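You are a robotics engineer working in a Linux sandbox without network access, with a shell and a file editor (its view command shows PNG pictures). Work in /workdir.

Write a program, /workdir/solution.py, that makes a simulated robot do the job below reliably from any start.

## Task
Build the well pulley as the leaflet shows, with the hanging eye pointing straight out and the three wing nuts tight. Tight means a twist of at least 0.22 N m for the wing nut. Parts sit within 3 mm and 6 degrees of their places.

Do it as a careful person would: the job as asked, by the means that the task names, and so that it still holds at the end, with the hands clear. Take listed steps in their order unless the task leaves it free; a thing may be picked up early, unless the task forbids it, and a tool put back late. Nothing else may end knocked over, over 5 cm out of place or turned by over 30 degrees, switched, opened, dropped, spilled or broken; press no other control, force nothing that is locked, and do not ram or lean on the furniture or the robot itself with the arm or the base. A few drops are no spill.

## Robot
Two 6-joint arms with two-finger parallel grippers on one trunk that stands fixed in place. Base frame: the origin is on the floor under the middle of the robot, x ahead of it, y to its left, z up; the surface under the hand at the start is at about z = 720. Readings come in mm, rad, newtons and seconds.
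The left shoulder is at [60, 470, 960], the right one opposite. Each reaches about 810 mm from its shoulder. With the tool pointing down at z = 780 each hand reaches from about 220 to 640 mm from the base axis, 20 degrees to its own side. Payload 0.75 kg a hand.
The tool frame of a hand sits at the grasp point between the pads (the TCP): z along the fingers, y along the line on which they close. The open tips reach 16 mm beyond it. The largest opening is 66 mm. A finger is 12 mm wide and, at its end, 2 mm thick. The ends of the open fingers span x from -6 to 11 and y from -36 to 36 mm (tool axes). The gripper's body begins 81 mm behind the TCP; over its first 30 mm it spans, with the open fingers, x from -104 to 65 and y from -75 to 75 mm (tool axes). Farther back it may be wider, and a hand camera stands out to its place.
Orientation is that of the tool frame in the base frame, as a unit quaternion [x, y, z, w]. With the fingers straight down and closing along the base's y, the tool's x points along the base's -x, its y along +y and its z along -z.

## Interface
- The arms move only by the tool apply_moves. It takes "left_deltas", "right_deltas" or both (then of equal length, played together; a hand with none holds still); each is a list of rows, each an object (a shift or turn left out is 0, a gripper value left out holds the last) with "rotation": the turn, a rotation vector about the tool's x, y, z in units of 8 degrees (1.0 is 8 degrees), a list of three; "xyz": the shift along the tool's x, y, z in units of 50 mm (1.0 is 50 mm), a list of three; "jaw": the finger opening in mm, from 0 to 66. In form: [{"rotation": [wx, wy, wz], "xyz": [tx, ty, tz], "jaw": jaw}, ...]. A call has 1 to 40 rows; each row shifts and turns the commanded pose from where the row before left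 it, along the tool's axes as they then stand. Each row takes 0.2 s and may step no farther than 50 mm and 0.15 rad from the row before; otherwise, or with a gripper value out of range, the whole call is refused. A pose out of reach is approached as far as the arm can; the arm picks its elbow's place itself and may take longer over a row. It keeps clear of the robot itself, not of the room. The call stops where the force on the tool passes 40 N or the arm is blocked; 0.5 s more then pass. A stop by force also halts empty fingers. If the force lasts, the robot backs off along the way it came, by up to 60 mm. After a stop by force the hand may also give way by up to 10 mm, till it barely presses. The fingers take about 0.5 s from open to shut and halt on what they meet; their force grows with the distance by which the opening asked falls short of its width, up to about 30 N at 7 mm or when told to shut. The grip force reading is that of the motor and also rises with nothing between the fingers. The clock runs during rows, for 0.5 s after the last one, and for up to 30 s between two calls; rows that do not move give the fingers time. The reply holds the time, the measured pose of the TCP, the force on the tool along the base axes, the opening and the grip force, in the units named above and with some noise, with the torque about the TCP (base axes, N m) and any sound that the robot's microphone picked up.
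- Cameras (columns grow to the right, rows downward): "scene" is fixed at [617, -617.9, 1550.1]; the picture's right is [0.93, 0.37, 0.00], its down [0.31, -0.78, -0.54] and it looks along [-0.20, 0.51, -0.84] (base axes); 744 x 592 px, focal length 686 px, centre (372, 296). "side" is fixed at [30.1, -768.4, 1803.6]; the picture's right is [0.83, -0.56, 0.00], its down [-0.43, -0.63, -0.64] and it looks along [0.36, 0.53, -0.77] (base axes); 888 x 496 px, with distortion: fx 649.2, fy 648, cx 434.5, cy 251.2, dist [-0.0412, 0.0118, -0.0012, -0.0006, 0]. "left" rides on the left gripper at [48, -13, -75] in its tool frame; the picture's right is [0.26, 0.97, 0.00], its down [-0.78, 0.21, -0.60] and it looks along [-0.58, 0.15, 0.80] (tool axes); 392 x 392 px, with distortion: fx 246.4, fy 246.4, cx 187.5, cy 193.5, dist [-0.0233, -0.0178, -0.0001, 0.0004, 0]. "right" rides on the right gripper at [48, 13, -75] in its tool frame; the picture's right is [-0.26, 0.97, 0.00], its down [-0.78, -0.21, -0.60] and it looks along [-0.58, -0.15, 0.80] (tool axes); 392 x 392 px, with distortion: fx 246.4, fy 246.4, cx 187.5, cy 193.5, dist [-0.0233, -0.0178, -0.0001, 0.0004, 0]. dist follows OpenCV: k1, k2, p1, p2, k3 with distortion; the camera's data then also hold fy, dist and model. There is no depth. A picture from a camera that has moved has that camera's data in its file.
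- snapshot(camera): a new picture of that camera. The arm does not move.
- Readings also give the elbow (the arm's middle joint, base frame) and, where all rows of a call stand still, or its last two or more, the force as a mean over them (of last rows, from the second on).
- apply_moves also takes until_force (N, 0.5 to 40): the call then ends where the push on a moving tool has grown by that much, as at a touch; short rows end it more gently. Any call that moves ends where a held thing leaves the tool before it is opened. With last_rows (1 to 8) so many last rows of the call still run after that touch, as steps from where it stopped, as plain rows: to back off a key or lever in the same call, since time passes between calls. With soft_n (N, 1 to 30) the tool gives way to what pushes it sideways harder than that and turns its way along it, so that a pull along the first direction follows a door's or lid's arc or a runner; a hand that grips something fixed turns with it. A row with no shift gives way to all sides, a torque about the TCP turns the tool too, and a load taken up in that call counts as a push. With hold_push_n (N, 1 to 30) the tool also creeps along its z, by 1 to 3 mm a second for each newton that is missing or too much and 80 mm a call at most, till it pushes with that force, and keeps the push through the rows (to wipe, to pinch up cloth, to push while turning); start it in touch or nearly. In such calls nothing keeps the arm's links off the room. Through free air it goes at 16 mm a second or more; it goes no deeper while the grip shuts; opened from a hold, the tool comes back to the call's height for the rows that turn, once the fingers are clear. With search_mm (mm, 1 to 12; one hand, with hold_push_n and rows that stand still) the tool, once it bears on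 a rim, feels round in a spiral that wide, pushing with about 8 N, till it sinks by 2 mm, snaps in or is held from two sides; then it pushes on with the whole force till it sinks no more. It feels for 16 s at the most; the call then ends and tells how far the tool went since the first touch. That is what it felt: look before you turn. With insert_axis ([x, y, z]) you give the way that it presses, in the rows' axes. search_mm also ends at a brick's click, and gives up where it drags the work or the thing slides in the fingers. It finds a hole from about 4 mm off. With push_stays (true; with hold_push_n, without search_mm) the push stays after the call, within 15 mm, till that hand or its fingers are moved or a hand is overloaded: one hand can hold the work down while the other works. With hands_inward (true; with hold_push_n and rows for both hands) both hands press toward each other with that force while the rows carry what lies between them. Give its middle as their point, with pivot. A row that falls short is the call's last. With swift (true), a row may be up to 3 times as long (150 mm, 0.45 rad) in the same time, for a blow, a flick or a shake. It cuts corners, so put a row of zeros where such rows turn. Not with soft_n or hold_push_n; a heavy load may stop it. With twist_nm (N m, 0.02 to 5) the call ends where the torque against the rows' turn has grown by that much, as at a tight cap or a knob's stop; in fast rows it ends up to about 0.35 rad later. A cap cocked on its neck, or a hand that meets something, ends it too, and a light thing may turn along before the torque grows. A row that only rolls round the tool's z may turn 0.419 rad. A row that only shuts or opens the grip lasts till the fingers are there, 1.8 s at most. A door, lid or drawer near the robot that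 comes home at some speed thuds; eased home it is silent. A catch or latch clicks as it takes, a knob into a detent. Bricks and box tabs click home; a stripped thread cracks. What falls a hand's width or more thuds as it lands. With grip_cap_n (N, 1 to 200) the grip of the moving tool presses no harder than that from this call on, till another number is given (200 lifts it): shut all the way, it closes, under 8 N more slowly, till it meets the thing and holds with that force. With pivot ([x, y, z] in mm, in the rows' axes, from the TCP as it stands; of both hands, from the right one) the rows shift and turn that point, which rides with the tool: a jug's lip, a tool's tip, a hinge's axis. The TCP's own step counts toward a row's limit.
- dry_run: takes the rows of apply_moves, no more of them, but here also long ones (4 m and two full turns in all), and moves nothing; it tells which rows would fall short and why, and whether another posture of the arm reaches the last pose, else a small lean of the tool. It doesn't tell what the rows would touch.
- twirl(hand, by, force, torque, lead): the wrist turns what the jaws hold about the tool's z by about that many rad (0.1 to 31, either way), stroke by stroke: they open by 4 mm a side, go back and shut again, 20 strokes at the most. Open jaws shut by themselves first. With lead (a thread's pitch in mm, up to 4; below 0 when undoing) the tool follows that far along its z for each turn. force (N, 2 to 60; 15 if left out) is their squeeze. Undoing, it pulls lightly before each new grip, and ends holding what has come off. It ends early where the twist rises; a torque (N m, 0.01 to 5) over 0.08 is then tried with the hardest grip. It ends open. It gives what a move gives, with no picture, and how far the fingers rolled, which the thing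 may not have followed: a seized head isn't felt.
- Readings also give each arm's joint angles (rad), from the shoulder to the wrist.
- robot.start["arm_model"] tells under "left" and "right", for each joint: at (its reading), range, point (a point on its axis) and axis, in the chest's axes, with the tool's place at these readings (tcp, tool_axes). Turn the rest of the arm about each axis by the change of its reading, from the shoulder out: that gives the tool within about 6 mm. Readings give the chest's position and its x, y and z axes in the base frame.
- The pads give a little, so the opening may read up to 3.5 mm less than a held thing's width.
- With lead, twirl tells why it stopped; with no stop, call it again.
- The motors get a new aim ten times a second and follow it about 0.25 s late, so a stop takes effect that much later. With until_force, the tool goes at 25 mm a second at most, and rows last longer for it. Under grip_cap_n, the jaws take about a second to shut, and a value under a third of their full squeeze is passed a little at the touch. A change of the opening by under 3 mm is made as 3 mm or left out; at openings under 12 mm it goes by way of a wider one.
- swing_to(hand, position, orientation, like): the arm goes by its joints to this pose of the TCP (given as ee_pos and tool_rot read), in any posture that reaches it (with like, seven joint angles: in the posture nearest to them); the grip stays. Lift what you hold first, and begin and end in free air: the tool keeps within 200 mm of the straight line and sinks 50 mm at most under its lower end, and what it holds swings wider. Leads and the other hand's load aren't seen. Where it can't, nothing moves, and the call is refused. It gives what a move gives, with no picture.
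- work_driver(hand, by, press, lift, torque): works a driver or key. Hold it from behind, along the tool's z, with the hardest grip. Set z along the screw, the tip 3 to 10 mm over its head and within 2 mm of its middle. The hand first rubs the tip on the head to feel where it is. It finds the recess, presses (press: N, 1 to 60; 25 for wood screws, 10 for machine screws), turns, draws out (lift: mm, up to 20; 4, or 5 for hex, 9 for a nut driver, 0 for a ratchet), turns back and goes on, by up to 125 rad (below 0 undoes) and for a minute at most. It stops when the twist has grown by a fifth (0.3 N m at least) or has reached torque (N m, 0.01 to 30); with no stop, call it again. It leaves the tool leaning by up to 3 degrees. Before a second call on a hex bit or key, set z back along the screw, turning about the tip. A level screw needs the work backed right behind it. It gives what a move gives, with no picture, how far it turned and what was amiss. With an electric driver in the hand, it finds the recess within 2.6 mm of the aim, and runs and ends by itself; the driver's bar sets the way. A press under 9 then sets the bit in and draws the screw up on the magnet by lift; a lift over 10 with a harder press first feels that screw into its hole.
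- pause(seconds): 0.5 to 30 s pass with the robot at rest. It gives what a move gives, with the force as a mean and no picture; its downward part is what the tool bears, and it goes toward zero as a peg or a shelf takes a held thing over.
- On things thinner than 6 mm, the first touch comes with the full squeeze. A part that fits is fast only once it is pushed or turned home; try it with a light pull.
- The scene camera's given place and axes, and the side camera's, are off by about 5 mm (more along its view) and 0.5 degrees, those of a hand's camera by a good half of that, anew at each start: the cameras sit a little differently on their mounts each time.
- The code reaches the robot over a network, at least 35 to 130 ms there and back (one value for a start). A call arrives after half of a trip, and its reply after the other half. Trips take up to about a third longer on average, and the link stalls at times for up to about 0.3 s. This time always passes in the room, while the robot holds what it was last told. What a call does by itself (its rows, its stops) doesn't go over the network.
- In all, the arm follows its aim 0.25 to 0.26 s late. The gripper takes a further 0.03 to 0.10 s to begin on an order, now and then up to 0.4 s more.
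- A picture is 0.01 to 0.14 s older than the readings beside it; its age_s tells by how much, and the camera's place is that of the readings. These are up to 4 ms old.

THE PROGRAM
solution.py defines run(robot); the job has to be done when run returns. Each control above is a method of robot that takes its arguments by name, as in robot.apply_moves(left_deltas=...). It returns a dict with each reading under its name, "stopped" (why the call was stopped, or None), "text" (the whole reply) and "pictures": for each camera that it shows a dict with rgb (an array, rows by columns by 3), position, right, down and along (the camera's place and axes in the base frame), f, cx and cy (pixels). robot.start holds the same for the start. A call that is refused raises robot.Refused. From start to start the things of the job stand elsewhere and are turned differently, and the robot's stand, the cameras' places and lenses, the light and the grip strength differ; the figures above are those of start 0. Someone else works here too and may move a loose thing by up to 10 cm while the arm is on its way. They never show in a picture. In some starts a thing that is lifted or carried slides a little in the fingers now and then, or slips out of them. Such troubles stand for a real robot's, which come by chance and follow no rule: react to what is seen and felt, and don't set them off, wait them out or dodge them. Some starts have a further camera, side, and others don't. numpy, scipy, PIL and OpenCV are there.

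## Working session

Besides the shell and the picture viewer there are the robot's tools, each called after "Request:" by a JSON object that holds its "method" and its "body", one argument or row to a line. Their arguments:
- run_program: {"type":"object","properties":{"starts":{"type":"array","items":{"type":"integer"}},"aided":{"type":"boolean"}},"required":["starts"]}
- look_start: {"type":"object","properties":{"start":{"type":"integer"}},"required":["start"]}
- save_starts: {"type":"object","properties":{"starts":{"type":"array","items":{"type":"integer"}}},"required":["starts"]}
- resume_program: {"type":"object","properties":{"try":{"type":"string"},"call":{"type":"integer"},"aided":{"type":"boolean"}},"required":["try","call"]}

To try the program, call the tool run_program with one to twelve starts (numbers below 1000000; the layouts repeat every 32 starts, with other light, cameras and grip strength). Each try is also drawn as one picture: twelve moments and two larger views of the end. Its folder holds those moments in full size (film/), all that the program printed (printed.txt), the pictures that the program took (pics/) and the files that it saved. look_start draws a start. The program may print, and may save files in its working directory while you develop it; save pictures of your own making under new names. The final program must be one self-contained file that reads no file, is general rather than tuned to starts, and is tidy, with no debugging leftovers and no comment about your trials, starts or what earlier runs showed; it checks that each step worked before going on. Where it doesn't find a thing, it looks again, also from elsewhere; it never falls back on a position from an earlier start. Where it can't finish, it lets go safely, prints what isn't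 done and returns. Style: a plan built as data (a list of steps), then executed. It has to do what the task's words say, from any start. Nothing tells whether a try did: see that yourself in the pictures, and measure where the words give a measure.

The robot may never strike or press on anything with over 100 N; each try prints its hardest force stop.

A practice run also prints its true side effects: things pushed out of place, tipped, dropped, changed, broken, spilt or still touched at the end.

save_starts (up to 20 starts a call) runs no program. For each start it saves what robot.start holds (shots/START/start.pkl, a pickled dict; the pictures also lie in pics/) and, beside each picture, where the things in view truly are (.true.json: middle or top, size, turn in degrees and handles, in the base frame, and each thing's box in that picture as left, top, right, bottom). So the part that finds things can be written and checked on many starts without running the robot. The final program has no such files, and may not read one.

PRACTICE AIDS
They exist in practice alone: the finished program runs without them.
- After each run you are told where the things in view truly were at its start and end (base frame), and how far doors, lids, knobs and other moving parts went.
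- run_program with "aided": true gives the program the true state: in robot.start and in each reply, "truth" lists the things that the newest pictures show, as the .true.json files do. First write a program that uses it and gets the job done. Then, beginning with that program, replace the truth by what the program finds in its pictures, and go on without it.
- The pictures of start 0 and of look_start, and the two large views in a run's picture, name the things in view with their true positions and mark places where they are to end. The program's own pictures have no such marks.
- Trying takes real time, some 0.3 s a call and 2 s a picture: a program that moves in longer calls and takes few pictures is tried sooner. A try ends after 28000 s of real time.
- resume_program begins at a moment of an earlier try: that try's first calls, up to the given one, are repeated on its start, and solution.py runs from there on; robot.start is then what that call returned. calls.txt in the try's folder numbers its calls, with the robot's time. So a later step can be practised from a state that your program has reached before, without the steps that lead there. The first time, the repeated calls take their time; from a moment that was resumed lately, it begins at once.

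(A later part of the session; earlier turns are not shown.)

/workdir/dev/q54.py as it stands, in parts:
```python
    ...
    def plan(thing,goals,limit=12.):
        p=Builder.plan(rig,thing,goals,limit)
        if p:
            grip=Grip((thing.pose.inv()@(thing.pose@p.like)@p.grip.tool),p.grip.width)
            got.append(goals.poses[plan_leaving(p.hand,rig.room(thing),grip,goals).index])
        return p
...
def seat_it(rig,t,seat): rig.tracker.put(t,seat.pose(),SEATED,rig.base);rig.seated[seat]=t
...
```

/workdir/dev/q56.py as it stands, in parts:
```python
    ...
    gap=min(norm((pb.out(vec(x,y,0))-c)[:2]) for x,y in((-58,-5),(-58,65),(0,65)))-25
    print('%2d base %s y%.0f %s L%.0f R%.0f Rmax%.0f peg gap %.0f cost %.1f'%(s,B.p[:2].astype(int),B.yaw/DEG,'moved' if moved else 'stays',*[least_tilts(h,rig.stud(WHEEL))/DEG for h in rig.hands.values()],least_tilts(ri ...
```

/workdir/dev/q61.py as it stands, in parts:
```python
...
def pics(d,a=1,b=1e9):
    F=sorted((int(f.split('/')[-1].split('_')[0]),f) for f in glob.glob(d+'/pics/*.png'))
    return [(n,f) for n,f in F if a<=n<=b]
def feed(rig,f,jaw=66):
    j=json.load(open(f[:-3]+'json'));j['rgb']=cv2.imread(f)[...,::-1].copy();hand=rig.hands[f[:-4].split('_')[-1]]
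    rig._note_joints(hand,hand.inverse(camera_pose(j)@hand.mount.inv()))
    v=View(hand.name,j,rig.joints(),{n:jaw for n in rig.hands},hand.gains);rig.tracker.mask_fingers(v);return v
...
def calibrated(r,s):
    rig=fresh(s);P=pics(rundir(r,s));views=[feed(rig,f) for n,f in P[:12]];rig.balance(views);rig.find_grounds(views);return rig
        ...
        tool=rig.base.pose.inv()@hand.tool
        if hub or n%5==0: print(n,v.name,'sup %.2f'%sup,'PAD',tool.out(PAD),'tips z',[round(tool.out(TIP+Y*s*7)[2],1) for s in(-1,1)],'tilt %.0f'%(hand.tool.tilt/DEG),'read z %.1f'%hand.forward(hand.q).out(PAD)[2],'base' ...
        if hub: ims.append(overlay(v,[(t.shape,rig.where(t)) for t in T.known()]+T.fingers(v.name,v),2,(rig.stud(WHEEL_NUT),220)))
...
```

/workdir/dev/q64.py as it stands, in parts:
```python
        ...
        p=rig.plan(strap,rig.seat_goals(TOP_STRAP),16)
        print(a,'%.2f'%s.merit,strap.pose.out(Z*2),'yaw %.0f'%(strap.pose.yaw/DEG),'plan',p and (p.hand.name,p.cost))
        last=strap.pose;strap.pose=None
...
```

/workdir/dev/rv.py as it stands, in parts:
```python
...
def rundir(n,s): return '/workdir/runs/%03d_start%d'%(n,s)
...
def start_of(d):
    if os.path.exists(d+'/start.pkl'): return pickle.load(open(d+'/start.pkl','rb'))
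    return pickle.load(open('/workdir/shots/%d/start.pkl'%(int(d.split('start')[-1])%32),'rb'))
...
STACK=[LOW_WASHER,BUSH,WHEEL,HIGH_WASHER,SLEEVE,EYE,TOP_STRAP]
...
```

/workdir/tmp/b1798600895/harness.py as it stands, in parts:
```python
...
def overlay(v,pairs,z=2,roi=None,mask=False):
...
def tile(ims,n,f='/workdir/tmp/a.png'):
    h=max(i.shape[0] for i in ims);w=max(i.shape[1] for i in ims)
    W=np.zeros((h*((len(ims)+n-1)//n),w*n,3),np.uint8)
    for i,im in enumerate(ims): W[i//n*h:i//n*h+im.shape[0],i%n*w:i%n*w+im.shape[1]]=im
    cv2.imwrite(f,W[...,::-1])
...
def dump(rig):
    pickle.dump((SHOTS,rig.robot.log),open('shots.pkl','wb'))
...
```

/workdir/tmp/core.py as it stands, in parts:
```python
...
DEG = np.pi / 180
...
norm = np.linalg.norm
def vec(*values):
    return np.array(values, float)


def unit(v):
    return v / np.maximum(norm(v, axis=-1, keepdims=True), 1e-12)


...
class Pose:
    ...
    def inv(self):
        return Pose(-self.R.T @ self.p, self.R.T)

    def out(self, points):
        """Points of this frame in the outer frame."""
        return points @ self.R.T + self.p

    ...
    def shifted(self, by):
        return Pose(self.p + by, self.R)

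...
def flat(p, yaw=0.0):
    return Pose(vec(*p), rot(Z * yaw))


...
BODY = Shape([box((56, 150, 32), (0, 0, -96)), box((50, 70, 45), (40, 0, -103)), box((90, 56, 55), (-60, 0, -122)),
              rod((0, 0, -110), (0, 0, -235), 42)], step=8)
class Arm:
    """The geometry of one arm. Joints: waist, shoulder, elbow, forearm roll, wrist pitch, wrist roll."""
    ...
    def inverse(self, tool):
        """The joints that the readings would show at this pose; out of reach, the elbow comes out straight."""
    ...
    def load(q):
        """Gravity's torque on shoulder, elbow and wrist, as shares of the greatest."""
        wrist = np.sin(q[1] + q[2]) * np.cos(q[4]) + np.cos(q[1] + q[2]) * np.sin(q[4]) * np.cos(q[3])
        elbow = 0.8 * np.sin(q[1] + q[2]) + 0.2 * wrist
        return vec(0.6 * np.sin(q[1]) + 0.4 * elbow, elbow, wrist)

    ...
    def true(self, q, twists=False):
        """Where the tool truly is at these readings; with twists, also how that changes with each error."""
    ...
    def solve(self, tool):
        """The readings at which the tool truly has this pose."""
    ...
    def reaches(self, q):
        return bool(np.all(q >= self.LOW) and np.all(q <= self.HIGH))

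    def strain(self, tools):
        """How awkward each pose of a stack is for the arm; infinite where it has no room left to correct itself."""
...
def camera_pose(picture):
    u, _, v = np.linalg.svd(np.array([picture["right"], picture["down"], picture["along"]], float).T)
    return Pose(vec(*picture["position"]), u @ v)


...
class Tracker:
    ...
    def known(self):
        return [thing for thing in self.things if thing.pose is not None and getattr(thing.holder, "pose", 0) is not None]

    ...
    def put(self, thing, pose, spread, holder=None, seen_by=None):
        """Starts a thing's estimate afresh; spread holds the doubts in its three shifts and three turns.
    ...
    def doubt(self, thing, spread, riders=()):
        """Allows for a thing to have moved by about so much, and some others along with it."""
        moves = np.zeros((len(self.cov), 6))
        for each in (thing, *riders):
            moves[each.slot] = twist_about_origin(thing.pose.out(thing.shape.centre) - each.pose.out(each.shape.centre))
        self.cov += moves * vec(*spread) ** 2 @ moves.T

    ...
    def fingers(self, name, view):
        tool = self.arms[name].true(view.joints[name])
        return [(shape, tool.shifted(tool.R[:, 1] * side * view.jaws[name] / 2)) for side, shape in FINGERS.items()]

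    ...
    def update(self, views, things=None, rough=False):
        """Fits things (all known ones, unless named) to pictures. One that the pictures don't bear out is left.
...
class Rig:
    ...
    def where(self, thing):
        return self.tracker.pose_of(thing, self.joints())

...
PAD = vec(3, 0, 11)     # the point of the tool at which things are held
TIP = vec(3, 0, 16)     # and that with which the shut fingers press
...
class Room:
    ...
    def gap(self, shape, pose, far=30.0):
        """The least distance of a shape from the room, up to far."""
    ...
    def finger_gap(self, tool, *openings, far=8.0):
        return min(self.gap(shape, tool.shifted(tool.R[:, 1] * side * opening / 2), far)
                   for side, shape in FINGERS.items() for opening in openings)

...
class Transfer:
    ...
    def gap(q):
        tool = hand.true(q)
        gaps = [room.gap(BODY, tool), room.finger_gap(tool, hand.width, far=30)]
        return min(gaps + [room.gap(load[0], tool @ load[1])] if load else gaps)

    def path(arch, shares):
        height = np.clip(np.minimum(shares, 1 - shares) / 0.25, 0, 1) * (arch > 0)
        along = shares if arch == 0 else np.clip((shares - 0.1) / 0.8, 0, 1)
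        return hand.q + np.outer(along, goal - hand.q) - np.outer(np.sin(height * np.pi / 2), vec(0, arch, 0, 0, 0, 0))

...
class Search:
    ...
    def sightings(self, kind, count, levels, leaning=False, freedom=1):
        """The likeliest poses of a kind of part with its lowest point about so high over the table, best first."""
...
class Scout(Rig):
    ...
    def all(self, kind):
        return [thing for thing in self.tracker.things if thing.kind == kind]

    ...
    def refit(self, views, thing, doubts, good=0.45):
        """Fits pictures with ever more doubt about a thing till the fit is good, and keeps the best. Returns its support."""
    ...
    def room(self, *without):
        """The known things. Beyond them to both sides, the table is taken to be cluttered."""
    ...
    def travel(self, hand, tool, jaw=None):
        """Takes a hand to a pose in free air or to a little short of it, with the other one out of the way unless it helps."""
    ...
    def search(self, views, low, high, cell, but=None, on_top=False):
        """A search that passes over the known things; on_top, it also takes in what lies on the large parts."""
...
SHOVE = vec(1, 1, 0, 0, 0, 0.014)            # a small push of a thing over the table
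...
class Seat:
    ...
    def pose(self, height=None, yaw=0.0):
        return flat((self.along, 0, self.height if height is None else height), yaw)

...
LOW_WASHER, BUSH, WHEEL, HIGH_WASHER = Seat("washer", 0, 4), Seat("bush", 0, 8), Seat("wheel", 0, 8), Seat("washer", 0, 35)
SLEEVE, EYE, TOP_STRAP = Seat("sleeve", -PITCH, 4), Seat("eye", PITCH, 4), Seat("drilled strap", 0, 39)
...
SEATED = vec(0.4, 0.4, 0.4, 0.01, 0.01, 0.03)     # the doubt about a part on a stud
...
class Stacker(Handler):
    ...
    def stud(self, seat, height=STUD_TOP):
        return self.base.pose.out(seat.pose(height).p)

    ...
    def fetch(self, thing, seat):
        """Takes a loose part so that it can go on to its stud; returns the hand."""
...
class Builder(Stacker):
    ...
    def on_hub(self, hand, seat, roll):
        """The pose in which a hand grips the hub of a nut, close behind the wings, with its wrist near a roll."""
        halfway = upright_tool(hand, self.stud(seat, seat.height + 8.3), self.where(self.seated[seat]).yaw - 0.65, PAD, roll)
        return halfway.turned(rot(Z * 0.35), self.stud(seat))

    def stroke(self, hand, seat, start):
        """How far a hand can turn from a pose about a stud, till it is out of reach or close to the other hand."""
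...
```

```bash
cd /workdir/dev; cat > q73.py <<'E'
from q61 import *
d=rundir(37,420);rig=calibrated(37,420);T=rig.tracker
T.put(rig.base,flat((518,-72,725),-99*DEG),(4,4,.1,.001,.001,.04))
for t in (rig.mat,rig.parts_board,rig.wheel_board): T.doubt(t,3*SHOVE)
free=lambda k:next(t for t in rig.all(k) if t.pose is None)
for seat,yaw in [(WHEEL,29),(SLEEVE,0),(EYE,0),(TOP_STRAP,0),(EYE_NUT,62),(WHEEL_NUT,25),(SLEEVE_NUT,10)]:
    t=free(seat.kind);T.put(t,seat.pose(yaw=yaw*DEG),SEATED,rig.base);rig.seated[seat]=t
ims=[]
np.set_printoptions(precision=1,suppress=True,linewidth=200)
for n,f in pics(d,1949,2400):
    v=feed(rig,f,27 if f.endswith('left.png') and n not in(1955,) else 62);hand=rig.hands[v.name]
    T.doubt(rig.seated[SLEEVE_NUT],(0,0,0,0,0,.1))
    sup=rig.refit([v],rig.base,np.outer((.5,2,5),SHOVE),.55)
    tool=rig.base.pose.inv()@hand.tool
    if v.name=='left':
        nut=rig.seated[SLEEVE_NUT]
        print(n,'sup %.2f'%sup,'PAD',tool.out(PAD)-SLEEVE_NUT.pose().p,'tips z',[round(float(tool.out(TIP+Y*s*13)[2]-43),1) for s in(-1,1)],'tilt %.0f'%(180-hand.tool.tilt/DEG),'yaw %.0f'%(tool.yaw/DEG),'nut %.0f'%(nut.pose.yaw/DEG),'base',rig.base.pose.p[:2],'q',(hand.q/DEG).round(0))
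        if n in (2011,2062,2115,2199,2283,2343): ims.append(overlay(v,[(t.shape,rig.where(t)) for t in T.known()]+T.fingers(v.name,v),2,(rig.stud(SLEEVE_NUT),220)))
tile(ims,3)
for h in rig.hands.values(): print(h.name,np.round(h.errors[:6]/DEG,1))
h=rig.left
for roll in (-1.6,1.6):
    t=rig.on_hub(h,SLEEVE_NUT,roll);q=h.solve(t);print(roll,q/DEG,h.reaches(q),h.strain(t),rig.stroke(h,SLEEVE_NUT,t),180-t.tilt/DEG,t.R[2,1])
pickle.dump((rig.left.errors,rig.right.errors),open('../tmp/err420.pkl','wb'))
E
timeout 500 python3 q73.py
```

```text
1955 sup 0.70 PAD [-24.6 -16.7  57.2] tips z [52.2, 52.6] tilt 15 yaw -144 nut 16 base [509.1 -64.9] q [-44.  65.  36.  -2.  65.  21.]
1986 sup 0.85 PAD [ 7.2 -8.8 39.2] tips z [37.1, 31.7] tilt 16 yaw 23 nut 27 base [508.9 -65.2] q [ -49.   75.   22.    9.   70. -155.]
1988 sup 0.80 PAD [ 3.9 -7.6 24.6] tips z [22.4, 17.1] tilt 16 yaw 23 nut 32 base [508.9 -65.4] q [ -48.   75.   23.    9.   68. -155.]
2011 sup 0.75 PAD [-0.1  3.4 11.3] tips z [9.1, 3.9] tilt 16 yaw 24 nut 30 base [508.7 -65.8] q [ -47.   78.   21.    8.   67. -154.]
2032 sup 0.83 PAD [ 2.6 -0.  53.5] tips z [51.4, 46.1] tilt 18 yaw -16 nut 29 base [509.9 -66.3] q [ -43.   76.   16.   -6.   73. -107.]
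2033 sup 0.83 PAD [ 2.6  0.  53.5] tips z [51.4, 46.1] tilt 18 yaw -16 nut 29 base [509.9 -66.3] q [ -43.   76.   16.   -7.   73. -107.]
2036 sup 0.66 PAD [ -2.8 -11.3  42. ] tips z [33.4, 40.9] tilt 17 yaw 170 nut 26 base [510.2 -66.3] q [-48.  72.  26.   9.  68.  58.]
2038 sup 0.68 PAD [-0.5 -5.7 30.1] tips z [21.5, 29.2] tilt 17 yaw 170 nut 26 base [510.2 -66.2] q [-48.  75.  24.   9.  67.  58.]
2062 sup 0.70 PAD [ 2.2  2.8 12.3] tips z [3.6, 11.4] tilt 18 yaw 170 nut 21 base [510.2 -66.4] q [-48.  80.  17.   9.  69.  59.]
2089 sup 0.69 PAD [-20.9 -24.   48. ] tips z [43.0, 43.2] tilt 14 yaw -143 nut 6 base [514.6 -69.7] q [-44.  69.  32.  -2.  67.  20.]
2113 sup 0.88 PAD [  1.7 -15.5  37.1] tips z [36.3, 28.4] tilt 18 yaw -10 nut 6 base [514.3 -69.4] q [ -49.   73.   27.   10.   66. -121.]
2115 sup 0.87 PAD [ 2.6 -8.6 27.4] tips z [26.6, 18.6] tilt 18 yaw -11 nut 7 base [514.3 -69.6] q [ -48.   75.   23.    9.   66. -119.]
2147 sup 0.66 PAD [-21.5 -23.5  46.5] tips z [41.5, 41.8] tilt 14 yaw -143 nut 5 base [514.  -70.2] q [-44.  69.  31.  -2.  68.  20.]
2173 sup 0.89 PAD [ -0.6 -15.9  38.9] tips z [38.1, 30.2] tilt 18 yaw -11 nut 6 base [513.9 -70. ] q [ -48.   72.   28.   10.   66. -120.]
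2175 sup 0.87 PAD [ 1.9 -9.9 25.6] tips z [24.8, 16.8] tilt 18 yaw -11 nut 7 base [513.9 -70.2] q [ -48.   75.   24.    9.   66. -119.]
2199 sup 0.85 PAD [ 6.8  4.8 22.1] tips z [21.7, 13.0] tilt 20 yaw -10 nut 7 base [514.1 -70. ] q [ -47.   80.   16.    9.   67. -119.]
2241 sup 0.66 PAD [-19.8 -22.8  48.7] tips z [43.7, 44.0] tilt 14 yaw -143 nut 10 base [516.4 -71.1] q [-44.  70.  28.  -2.  69.  21.]
2264 sup 0.82 PAD [  4.  -16.5  37.4] tips z [36.9, 28.4] tilt 19 yaw -7 nut 9 base [516.6 -70.9] q [ -49.   73.   27.   11.   65. -124.]
2266 sup 0.84 PAD [  2.2 -10.7  24.7] tips z [24.1, 15.7] tilt 19 yaw -7 nut 9 base [516.5 -71. ] q [ -48.   74.   26.   10.   64. -124.]
2283 sup 0.88 PAD [ 1.3 -0.4 10.4] tips z [9.9, 1.5] tilt 19 yaw -7 nut 11 base [516.3 -71.2] q [ -47.   79.   20.    9.   65. -123.]
2316 sup 0.68 PAD [-21.6 -19.3  49.5] tips z [44.5, 44.8] tilt 15 yaw -142 nut 9 base [519.4 -73.7] q [-44.  73.  23.  -2.  71.  20.]
2341 sup 0.87 PAD [ -3.8 -12.   39.8] tips z [39.6, 30.7] tilt 20 yaw -8 nut 10 base [519.9 -73.6] q [ -48.   72.   27.   11.   64. -123.]
2343 sup 0.89 PAD [ 1.5 -8.5 26.5] tips z [26.2, 17.3] tilt 20 yaw -8 nut 10 base [519.8 -73.5] q [ -48.   75.   24.   11.   63. -122.]
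2369 sup 0.66 PAD [-21.6 -19.9  53.9] tips z [48.9, 49.2] tilt 15 yaw -142 nut 9 base [519.9 -73.4] q [-44.  72.  25.  -2.  71.  20.]
2396 sup 0.89 PAD [ -0.1 -14.9  38.8] tips z [38.5, 29.7] tilt 20 yaw -8 nut 10 base [520.1 -73.4] q [ -48.   73.   26.   11.   65. -123.]
2398 sup 0.88 PAD [ 2.8 -9.1 29. ] tips z [28.7, 19.8] tilt 20 yaw -8 nut 10 base [520.  -73.5] q [ -48.   75.   23.   10.   64. -122.]
left [ 0.4 -0.1 -0.2 -1.7 -0.9 -2. ]
right [ 0.4  0.2 -0.2 -1.7 -0.1 -2.9]
-1.6 [ -47.5   78.5   21.3   10.9   62.3 -122.3] True 0.813543508332399 0.6000000000000001 21.0 -0.3538133903187374
1.6 [-48.   80.2  17.8  10.9  64.1  57.4] False 7.318573882401856 -0.1 21.0 0.3538133903187374
```

View /workdir/tmp/a.png

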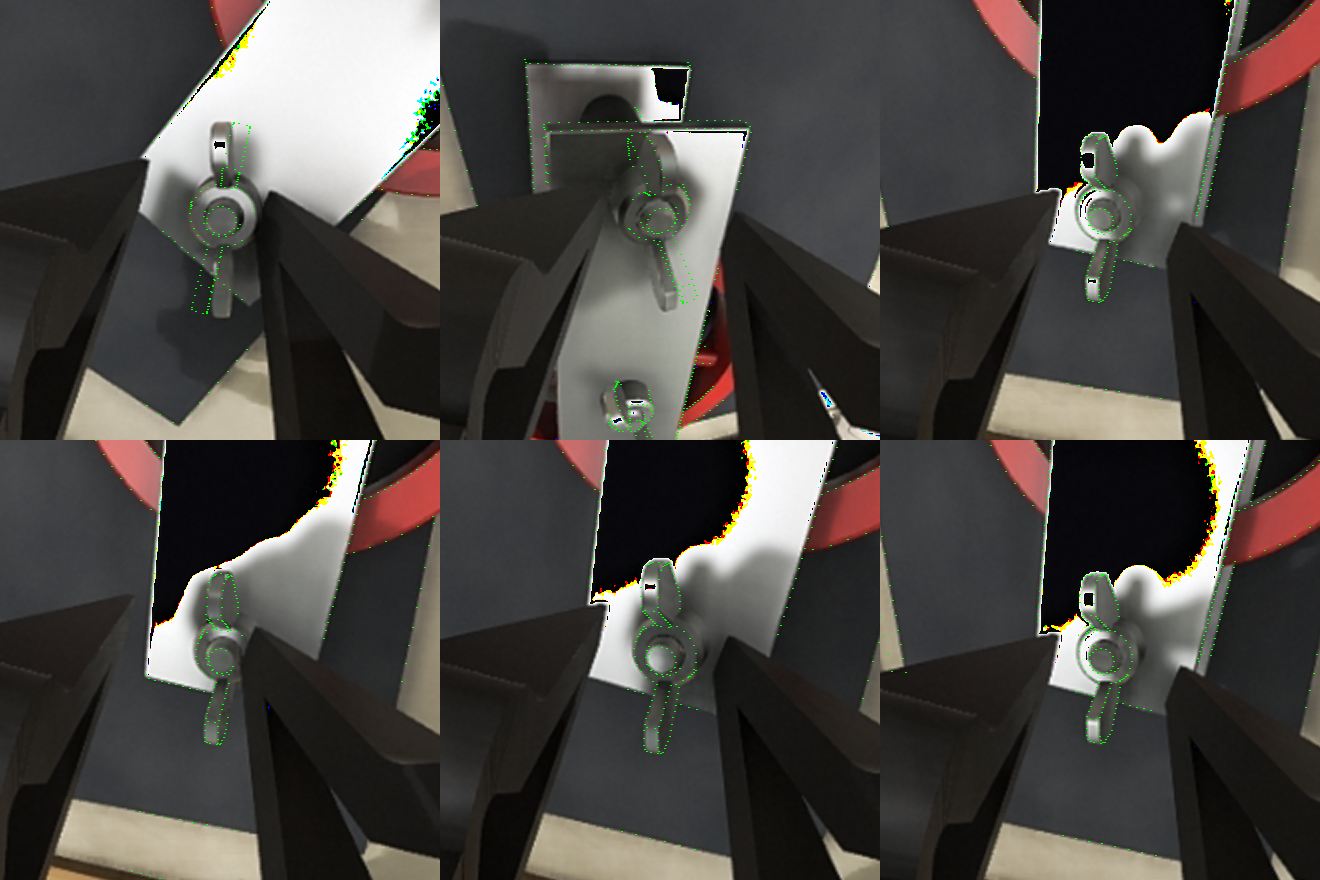

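```bash
cd /workdir/dev; cat > q74.py <<'E'
from q61 import *
np.set_printoptions(precision=0,suppress=True,linewidth=200)
def tools(d,s):
    st=start_of(d);arms={h:Arm(st,h) for h in('left','right')};out=[]
    for n,f in pics(d):
        j=json.load(open(f[:-3]+'json'));h=f[:-4].split('_')[-1];t=camera_pose(j)@arms[h].mount.inv();out.append((n,h,t,arms[h].inverse(t)))
    return out
if __name__=='__main__':
  for r,ss in ((35,(400,402,403,406,409,414,415)),(37,range(416,424))):
    for s in ss:
        L=tools(rundir(r,s),s);o=[]
        for i in range(3,len(L)-1):
            if L[i+1][0]==L[i][0]+1 and L[i][1]==L[i+1][1]==L[i-1][1] and L[i][0]>0.6*L[-1][0] and L[i-1][2].p[2]<800 and 7<L[i][0]-L[i-1][0]<45 and 25<L[i][2].p[2]-L[i-1][2].p[2]<55 and norm((L[i][2].p-L[i-1][2].p)[:2])<22:
                n,h,t,q=L[i-1];o.append('%s%d(%d,%d) t%d l%d sh%d'%(h[0],n,t.p[0],t.p[1],180-t.tilt/DEG,abs(np.arcsin(t.R[2,1]))/DEG,q[1]/DEG))
        print(s,' | '.join(o))
E
python3 q74.py; python3 - <<'E'
import sys;sys.path[:0]=['/workdir/dev']
from q74 import *
L=tools(rundir(37,417),417)
for n,h,t,q in L:
    if 880<n<1130: print(n,h[0],t.p,'t%d'%(180-t.tilt/DEG),q/DEG)
E
```

```text
400 r1401(403,-167) t1 l0 sh45 | l1463(410,-18) t8 l7 sh69 | l1499(407,-22) t8 l4 sh69 | r1561(403,-87) t1 l1 sh54
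402 r1083(465,-111) t0 l0 sh61 | r1137(469,-107) t0 l0 sh62 | l1205(472,40) t6 l5 sh69 | l1250(473,41) t5 l1 sh70 | r1322(472,-32) t6 l0 sh71 | r1365(473,-35) t6 l5 sh71
403 r1235(380,-141) t2 l1 sh47 | r1292(375,-142) t2 l0 sh46 | l1375(401,9) t1 l1 sh67 | l1494(401,10) t0 l0 sh68 | r1554(389,-68) t2 l2 sh57 | l1620(382,-67) t12 l11 sh73
406 r1110(450,-109) t4 l4 sh58 | r1167(452,-105) t4 l3 sh59 | l1253(450,37) t5 l5 sh69 | l1295(456,35) t5 l3 sh71 | r1363(450,-28) t5 l5 sh69
409 r1113(501,-90) t3 l2 sh68 | r1170(497,-88) t3 l3 sh67 | l1245(515,57) t10 l3 sh72 | l1279(516,54) t10 l7 sh73 | l1312(512,54) t10 l10 sh72 | r1388(502,-12) t14 l7 sh73 | r1424(499,-15) t14 l6 sh72 | r1460(503,-17) t14 l14 sh73
414 r1109(404,-122) t4 l2 sh50 | l1204(438,33) t2 l0 sh71 | l1242(437,30) t2 l1 sh74 | r1306(420,-49) t4 l1 sh63 | l1365(423,-35) t9 l9 sh78 | l1397(423,-37) t9 l7 sh79 | l1429(421,-39) t9 l5 sh78
415 r1170(397,-152) t3 l0 sh48 | r1233(393,-153) t3 l2 sh48 | l1296(383,0) t3 l0 sh67 | l1342(379,3) t3 l2 sh66
416 r1287(495,-123) t6 l5 sh65 | r1347(488,-122) t7 l2 sh64 | l1408(504,30) t13 l9 sh71 | l1452(504,27) t13 l3 sh73 | l1485(500,25) t13 l12 sh72 | r1606(497,-52) t11 l8 sh72 | r1643(498,-55) t11 l9 sh71
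417 r1318(398,-163) t1 l1 sh46 | l1399(401,-12) t6 l3 sh70 | l1442(396,-10) t6 l6 sh68 | r1544(404,-92) t2 l1 sh56
418 r1856(510,-79) t7 l0 sh67 | r1916(503,-79) t6 l4 sh67 | l1993(521,65) t8 l7 sh72 | l2022(522,62) t8 l0 sh72 | l2061(519,61) t8 l7 sh73 | r2182(510,-7) t18 l5 sh73 | r2214(507,-11) t17 l11 sh72 | r2335(517,-6) t20 l20 sh73
419 r1439(414,-109) t2 l1 sh53 | r1493(410,-110) t2 l0 sh53 | l1565(432,37) t0 l0 sh68 | l1610(434,31) t0 l0 sh69 | r1710(427,-39) t3 l0 sh66 | l1776(423,-45) t11 l11 sh76
420 r1871(496,-139) t1 l1 sh62 | r1931(495,-138) t1 l0 sh62 | l2011(518,17) t15 l13 sh77
421 r1209(458,-116) t4 l1 sh62 | r1266(454,-115) t4 l2 sh61 | l1338(465,39) t4 l1 sh70 | l1387(466,42) t3 l3 sh70 | r1487(459,-43) t1 l1 sh72 | r1533(463,-48) t1 l0 sh71
422 r1066(380,-146) t2 l1 sh45 | r1117(380,-147) t2 l1 sh45 | l1178(394,8) t2 l2 sh70 | l1228(391,9) t2 l1 sh69 | r1322(384,-70) t2 l1 sh54 | l1381(385,-69) t11 l11 sh77 | l1423(382,-66) t11 l8 sh75
423 r1431(470,-104) t5 l1 sh64 | l1499(508,34) t11 l11 sh74 | l1548(512,40) t11 l7 sh74 | l1580(511,37) t10 l2 sh76 | l1614(505,43) t11 l8 sh72 | r1702(491,-32) t7 l4 sh74 | r1735(493,-34) t7 l3 sh74 | r1772(492,-38) t6 l6 sh74
888 r [ 445. -300.  805.] t0 [24. 39. 91.  0. 51. 67.]
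891 r [ 444. -339.  800.] t15 [ 12.  36. 100.  23.  42. -82.]
893 r [ 462. -320.  786.] t1 [21. 43. 88. -0. 50. 65.]
895 r [ 462. -320.  770.] t1 [21. 45. 88. -0. 49. 65.]
902 r [ 462. -320.  754.] t1 [21. 47. 88. -0. 46. 65.]
905 r [ 461. -320.  798.] t1 [21. 41. 88. -0. 52. 66.]
907 r [404. -96. 828.] t2 [47. 52. 62.  0. 68. 81.]
909 r [405. -94. 813.] t2 [47. 54. 62.  0. 66. 81.]
917 r [404. -94. 800.] t2 [47. 55. 62.  0. 65. 80.]
920 r [405. -96. 828.] t2 [47. 53. 61.  0. 70. 80.]
922 r [405. -94. 842.] t1 [48. 51. 61. -0. 69. -9.]
924 r [403. -94. 826.] t1 [48. 52. 62. -0. 68. -9.]
935 r [402. -93. 800.] t1 [48. 55. 63. -0. 65. -9.]
939 r [403. -91. 802.] t1 [  48.   55.   62.   -0.   65. -113.]
945 r [404. -93. 804.] t1 [  48.   54.   63.   -0.   65. -113.]
951 r [404. -92. 801.] t1 [  48.   55.   62.   -0.   65. -113.]
956 r [404. -93. 800.] t1 [  48.   55.   63.   -0.   64. -113.]
963 r [404. -93. 801.] t1 [  48.   54.   63.   -1.   64. -113.]
968 r [403. -94. 799.] t1 [  48.   54.   63.   -0.   64. -113.]
973 r [403. -94. 798.] t1 [  48.   54.   63.   -0.   64. -113.]
978 r [403. -94. 799.] t1 [  48.   54.   63.   -0.   64. -112.]
983 r [402. -94. 799.] t1 [  48.   55.   63.   -0.   64. -113.]
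988 r [404. -93. 798.] t1 [  48.   55.   63.   -0.   64. -112.]
995 r [402. -94. 794.] t2 [  48.   55.   63.   -0.   64. -113.]
1001 r [403. -93. 794.] t1 [  48.   55.   63.   -0.   64. -113.]
1004 r [403. -95. 794.] t1 [48. 55. 63. -0. 63.  9.]
1007 r [ 331. -435.  788.] t1 [  6.  23. 125.   2.  33.  88.]
1009 r [ 327. -466.  791.] t1 [  0.  21. 126.   1.  33. -77.]
1012 r [ 399. -164.  848.] t12 [ 37.  38.  85.  15.  55. -69.]
1014 r [ 460. -126.  853.] t15 [  36.   61.   41.   12.   88. -122.]
1017 r [ 338. -435.  789.] t1 [  6.  23. 124.   2.  34.  88.]
1019 r [ 322. -464.  790.] t1 [  1.  21. 127.   1.  33. -77.]
1023 r [ 399. -161.  849.] t13 [ 37.  38.  84.  15.  55. -69.]
1025 r [ 462. -128.  851.] t15 [  36.   61.   42.   12.   88. -123.]
1028 r [ 336. -435.  792.] t1 [  6.  23. 124.   2.  34.  88.]
1030 r [ 323. -465.  789.] t1 [  1.  22. 127.   1.  33. -77.]
1033 r [ 402. -162.  846.] t13 [ 37.  38.  84.  16.  55. -69.]
1035 r [ 461. -125.  851.] t15 [  36.   61.   41.   12.   88. -123.]
1037 r [ 330. -436.  792.] t1 [  6.  22. 125.   2.  34.  68.]
1039 r [ 322. -465.  788.] t1 [  1.  22. 127.   1.  33. -77.]
1042 r [ 401. -163.  848.] t13 [ 37.  38.  84.  15.  54. -69.]
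1044 r [ 462. -125.  851.] t15 [  36.   62.   40.   12.   88. -122.]
1046 r [ 327. -435.  790.] t1 [  7.  22. 126.   2.  33.  67.]
1049 r [ 325. -465.  788.] t1 [  1.  22. 127.   0.  33. -77.]
1052 r [ 399. -160.  847.] t13 [ 37.  38.  84.  16.  55. -68.]
1054 r [ 462. -126.  852.] t15 [  36.   61.   41.   12.   88. -122.]
1056 r [ 328. -435.  791.] t1 [  7.  22. 126.   2.  33.  68.]
1058 r [ 322. -465.  788.] t1 [  1.  21. 127.   1.  33. -77.]
1061 r [ 401. -163.  847.] t13 [ 36.  38.  84.  16.  55. -69.]
1063 r [ 463. -126.  853.] t15 [  36.   61.   40.   12.   88. -122.]
1065 r [ 326. -434.  789.] t1 [  7.  22. 126.   2.  32.  68.]
1067 r [ 323. -465.  790.] t2 [  1.  22. 127.   1.  34. -77.]
1069 r [ 330. -454.  774.] t4 [  5.  27. 124.  -3.  34. -60.]
1071 r [ 330. -453.  760.] t4 [  5.  29. 124.  -4.  31. -60.]
1083 r [ 329. -453.  737.] t4 [  5.  34. 124.  -3.  27. -60.]
1087 r [ 327. -455.  783.] t4 [  4.  24. 124.  -3.  36. -61.]
1090 r [ 447. -308.  785.] t32 [  8.  40. 104.  55.  39.  71.]
1101 r [ 441. -309.  799.] t1 [23. 39. 92.  0. 50. 26.]
1103 r [ 455. -339.  794.] t15 [  11.   41.   93.   20.   50. -100.]
1105 r [ 463. -299.  788.] t35 [ 33.  60.  63. -23.  86. -28.]
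1107 r [ 462. -298.  768.] t34 [ 33.  62.  62. -22.  84. -29.]
1125 r [ 461. -298.  747.] t34 [ 33.  65.  62. -22.  82. -29.]
1128 r [ 459. -300.  791.] t35 [ 33.  59.  63. -22.  86. -30.]
```

```bash
cd /workdir/dev; cat > q75.py <<'E'
from q61 import *
from q54 import seat_it
np.set_printoptions(precision=0,suppress=True,linewidth=200)
def state417():
    d=rundir(37,417);rig=calibrated(37,417);T=rig.tracker
    T.put(rig.base,flat((400,-86,725),-93*DEG),(2,2,.1,.001,.001,.02))
    free=lambda k:next(t for t in rig.all(k) if t.pose is None)
    for seat in STACK+[EYE_NUT,WHEEL_NUT]: seat_it(rig,free(seat.kind),seat)
    nut=free('nut');P=dict(pics(d));views=[feed(rig,P[n]) for n in (1007,1009)]
    s=rig.search(views,vec(290,-490),vec(370,-410),0.8,nut).sightings('nut',3,[0])[0]
    T.put(nut,s.pose,(1,1,.2,.02,.02,.05));T.update(views,[nut]);rig.places.append(nut.pose.p)
    return rig,nut
if __name__=='__main__':
  rig,nut=state417();print(nut.pose.p,nut.pose.tilt/DEG,nut.pose.axis*10,nut.support)
  class Stop(Exception): pass
  def follow(hand,path,*a,**k): print('   goes',len(path));raise Stop
  rig.follow=follow;rig.park=lambda h:None
  for i in range(7):
    def take(thing,plan,lift=45):
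        tool=thing.pose@plan.like@plan.grip.tool;hand=plan.hand;up=tool.shifted(unit(Z-tool.R[:,1]*tool.R[2,1])*36);room=rig.room()
        print(i,'cost %.1f'%plan.cost,'tilt %.0f'%(180-tool.tilt/DEG),'q',hand.solve(up)/DEG,'from',hand.q/DEG,'gaps',room.gap(BODY,up),room.finger_gap(up,66,far=30),room.gap(BODY,hand.tool),room.finger_gap(hand.tool,66,far=30))
        for arch in (0,.15,.4,.6):
            o=[]
            for s in np.linspace(0,1,11):
                q=hand.q+np.clip((s-.1)/.8,0,1)*(hand.solve(up)-hand.q)-vec(0,arch,0,0,0,0)*np.sin(np.clip(min(s,1-s)/.25,0,1)*np.pi/2);t=hand.true(q)
                o.append('%d/%d'%(room.gap(BODY,t),room.finger_gap(t,66,far=30)))
            print('    ',arch,*o)
        rig.travel(hand,up)
    rig.take=take
    try: rig.fetch(nut,SLEEVE_NUT)
    except Trouble as e: print('  ',e)
    except Stop: break
E
timeout 500 python3 q75.py; grep -n "clutter\|\"stand\"" ../src/p1*.py
```

```text
[ 334. -444.  732.] 113.95875512800576 [-3. -8. -4.] 0.5765560424008004
0 cost 4.9 tilt 36 q [-24.  33. 130.  65.  42.  31.] from [  1.  21. 127.   1.  33. -77.] gaps 5.559691170320377 25.470999356480316 30.0 30
     0 30/30 30/30 30/30 30/30 30/30 30/26 16/24 -12/20 -20/20 5/25 5/25
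     0.15 30/30 30/30 30/30 30/30 30/30 30/30 28/30 2/30 -9/30 -3/30 5/25
     0.4 30/30 30/30 30/30 30/30 30/30 30/30 30/30 30/30 23/30 -10/30 5/25
     0.6 30/30 30/30 30/30 30/30 30/30 30/30 30/30 30/30 30/30 8/30 5/25
   the right hand finds no free way
1 cost 4.9 tilt 36 q [-24.  33. 130.  65.  42.  31.] from [  1.  21. 127.   1.  33. -77.] gaps 5.559691170320377 25.470999356480316 30.0 30
     0 30/30 30/30 30/30 30/30 30/30 30/26 16/24 -12/20 -20/20 5/25 5/25
     0.15 30/30 30/30 30/30 30/30 30/30 30/30 28/30 2/30 -9/30 -3/30 5/25
     0.4 30/30 30/30 30/30 30/30 30/30 30/30 30/30 30/30 23/30 -10/30 5/25
     0.6 30/30 30/30 30/30 30/30 30/30 30/30 30/30 30/30 30/30 8/30 5/25
   the right hand finds no free way
2 cost 5.0 tilt 36 q [-24.  33. 130.  65.  42.  31.] from [  1.  21. 127.   1.  33. -77.] gaps 5.559691170320377 25.470999356480316 30.0 30
     0 30/30 30/30 30/30 30/30 30/30 30/26 16/24 -12/20 -20/20 5/25 5/25
     0.15 30/30 30/30 30/30 30/30 30/30 30/30 28/30 2/30 -9/30 -3/30 5/25
     0.4 30/30 30/30 30/30 30/30 30/30 30/30 30/30 30/30 23/30 -10/30 5/25
     0.6 30/30 30/30 30/30 30/30 30/30 30/30 30/30 30/30 30/30 8/30 5/25
   the right hand finds no free way
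3 cost 5.0 tilt 36 q [-24.  33. 130.  65.  42.  31.] from [  1.  21. 127.   1.  33. -77.] gaps 5.559691170320377 25.470999356480316 30.0 30
     0 30/30 30/30 30/30 30/30 30/30 30/26 16/24 -12/20 -20/20 5/25 5/25
     0.15 30/30 30/30 30/30 30/30 30/30 30/30 28/30 2/30 -9/30 -3/30 5/25
     0.4 30/30 30/30 30/30 30/30 30/30 30/30 30/30 30/30 23/30 -10/30 5/25
     0.6 30/30 30/30 30/30 30/30 30/30 30/30 30/30 30/30 30/30 8/30 5/25
   the right hand finds no free way
4 cost 5.1 tilt 36 q [-24.  33. 130.  65.  42.  31.] from [  1.  21. 127.   1.  33. -77.] gaps 5.559691170320377 25.470999356480316 30.0 30
     0 30/30 30/30 30/30 30/30 30/30 30/26 16/24 -12/20 -20/20 5/25 5/25
     0.15 30/30 30/30 30/30 30/30 30/30 30/30 28/30 2/30 -9/30 -3/30 5/25
     0.4 30/30 30/30 30/30 30/30 30/30 30/30 30/30 30/30 23/30 -10/30 5/25
     0.6 30/30 30/30 30/30 30/30 30/30 30/30 30/30 30/30 30/30 8/30 5/25
   the right hand finds no free way
5 cost 5.2 tilt 36 q [-24.  33. 130.  65.  42.  31.] from [  1.  21. 127.   1.  33. -77.] gaps 5.559691170320377 25.470999356480316 30.0 30
     0 30/30 30/30 30/30 30/30 30/30 30/26 16/24 -12/20 -20/20 5/25 5/25
     0.15 30/30 30/30 30/30 30/30 30/30 30/30 28/30 2/30 -9/30 -3/30 5/25
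     0.4 30/30 30/30 30/30 30/30 30/30 30/30 30/30 30/30 23/30 -10/30 5/25
     0.6 30/30 30/30 30/30 30/30 30/30 30/30 30/30 30/30 30/30 8/30 5/25
   the right hand finds no free way
6 cost 5.2 tilt 36 q [-24.  33. 130.  65.  42.  31.] from [  1.  21. 127.   1.  33. -77.] gaps 5.559691170320377 25.470999356480316 30.0 30
     0 30/30 30/30 30/30 30/30 30/30 30/26 16/24 -12/20 -20/20 5/25 5/25
     0.15 30/30 30/30 30/30 30/30 30/30 30/30 28/30 2/30 -9/30 -3/30 5/25
     0.4 30/30 30/30 30/30 30/30 30/30 30/30 30/30 30/30 23/30 -10/30 5/25
     0.6 30/30 30/30 30/30 30/30 30/30 30/30 30/30 30/30 30/30 8/30 5/25
   the right hand finds no free way
287:    "stand": Shape([box((200, 1300, 120), (95, 0, 60))], step=10),
288:    "clutter": Shape([np.array([(x, y, z) for x in (-300, 300) for y, z in ((0, 0), (60, 150), (300, 150), (300, 0))])],
```

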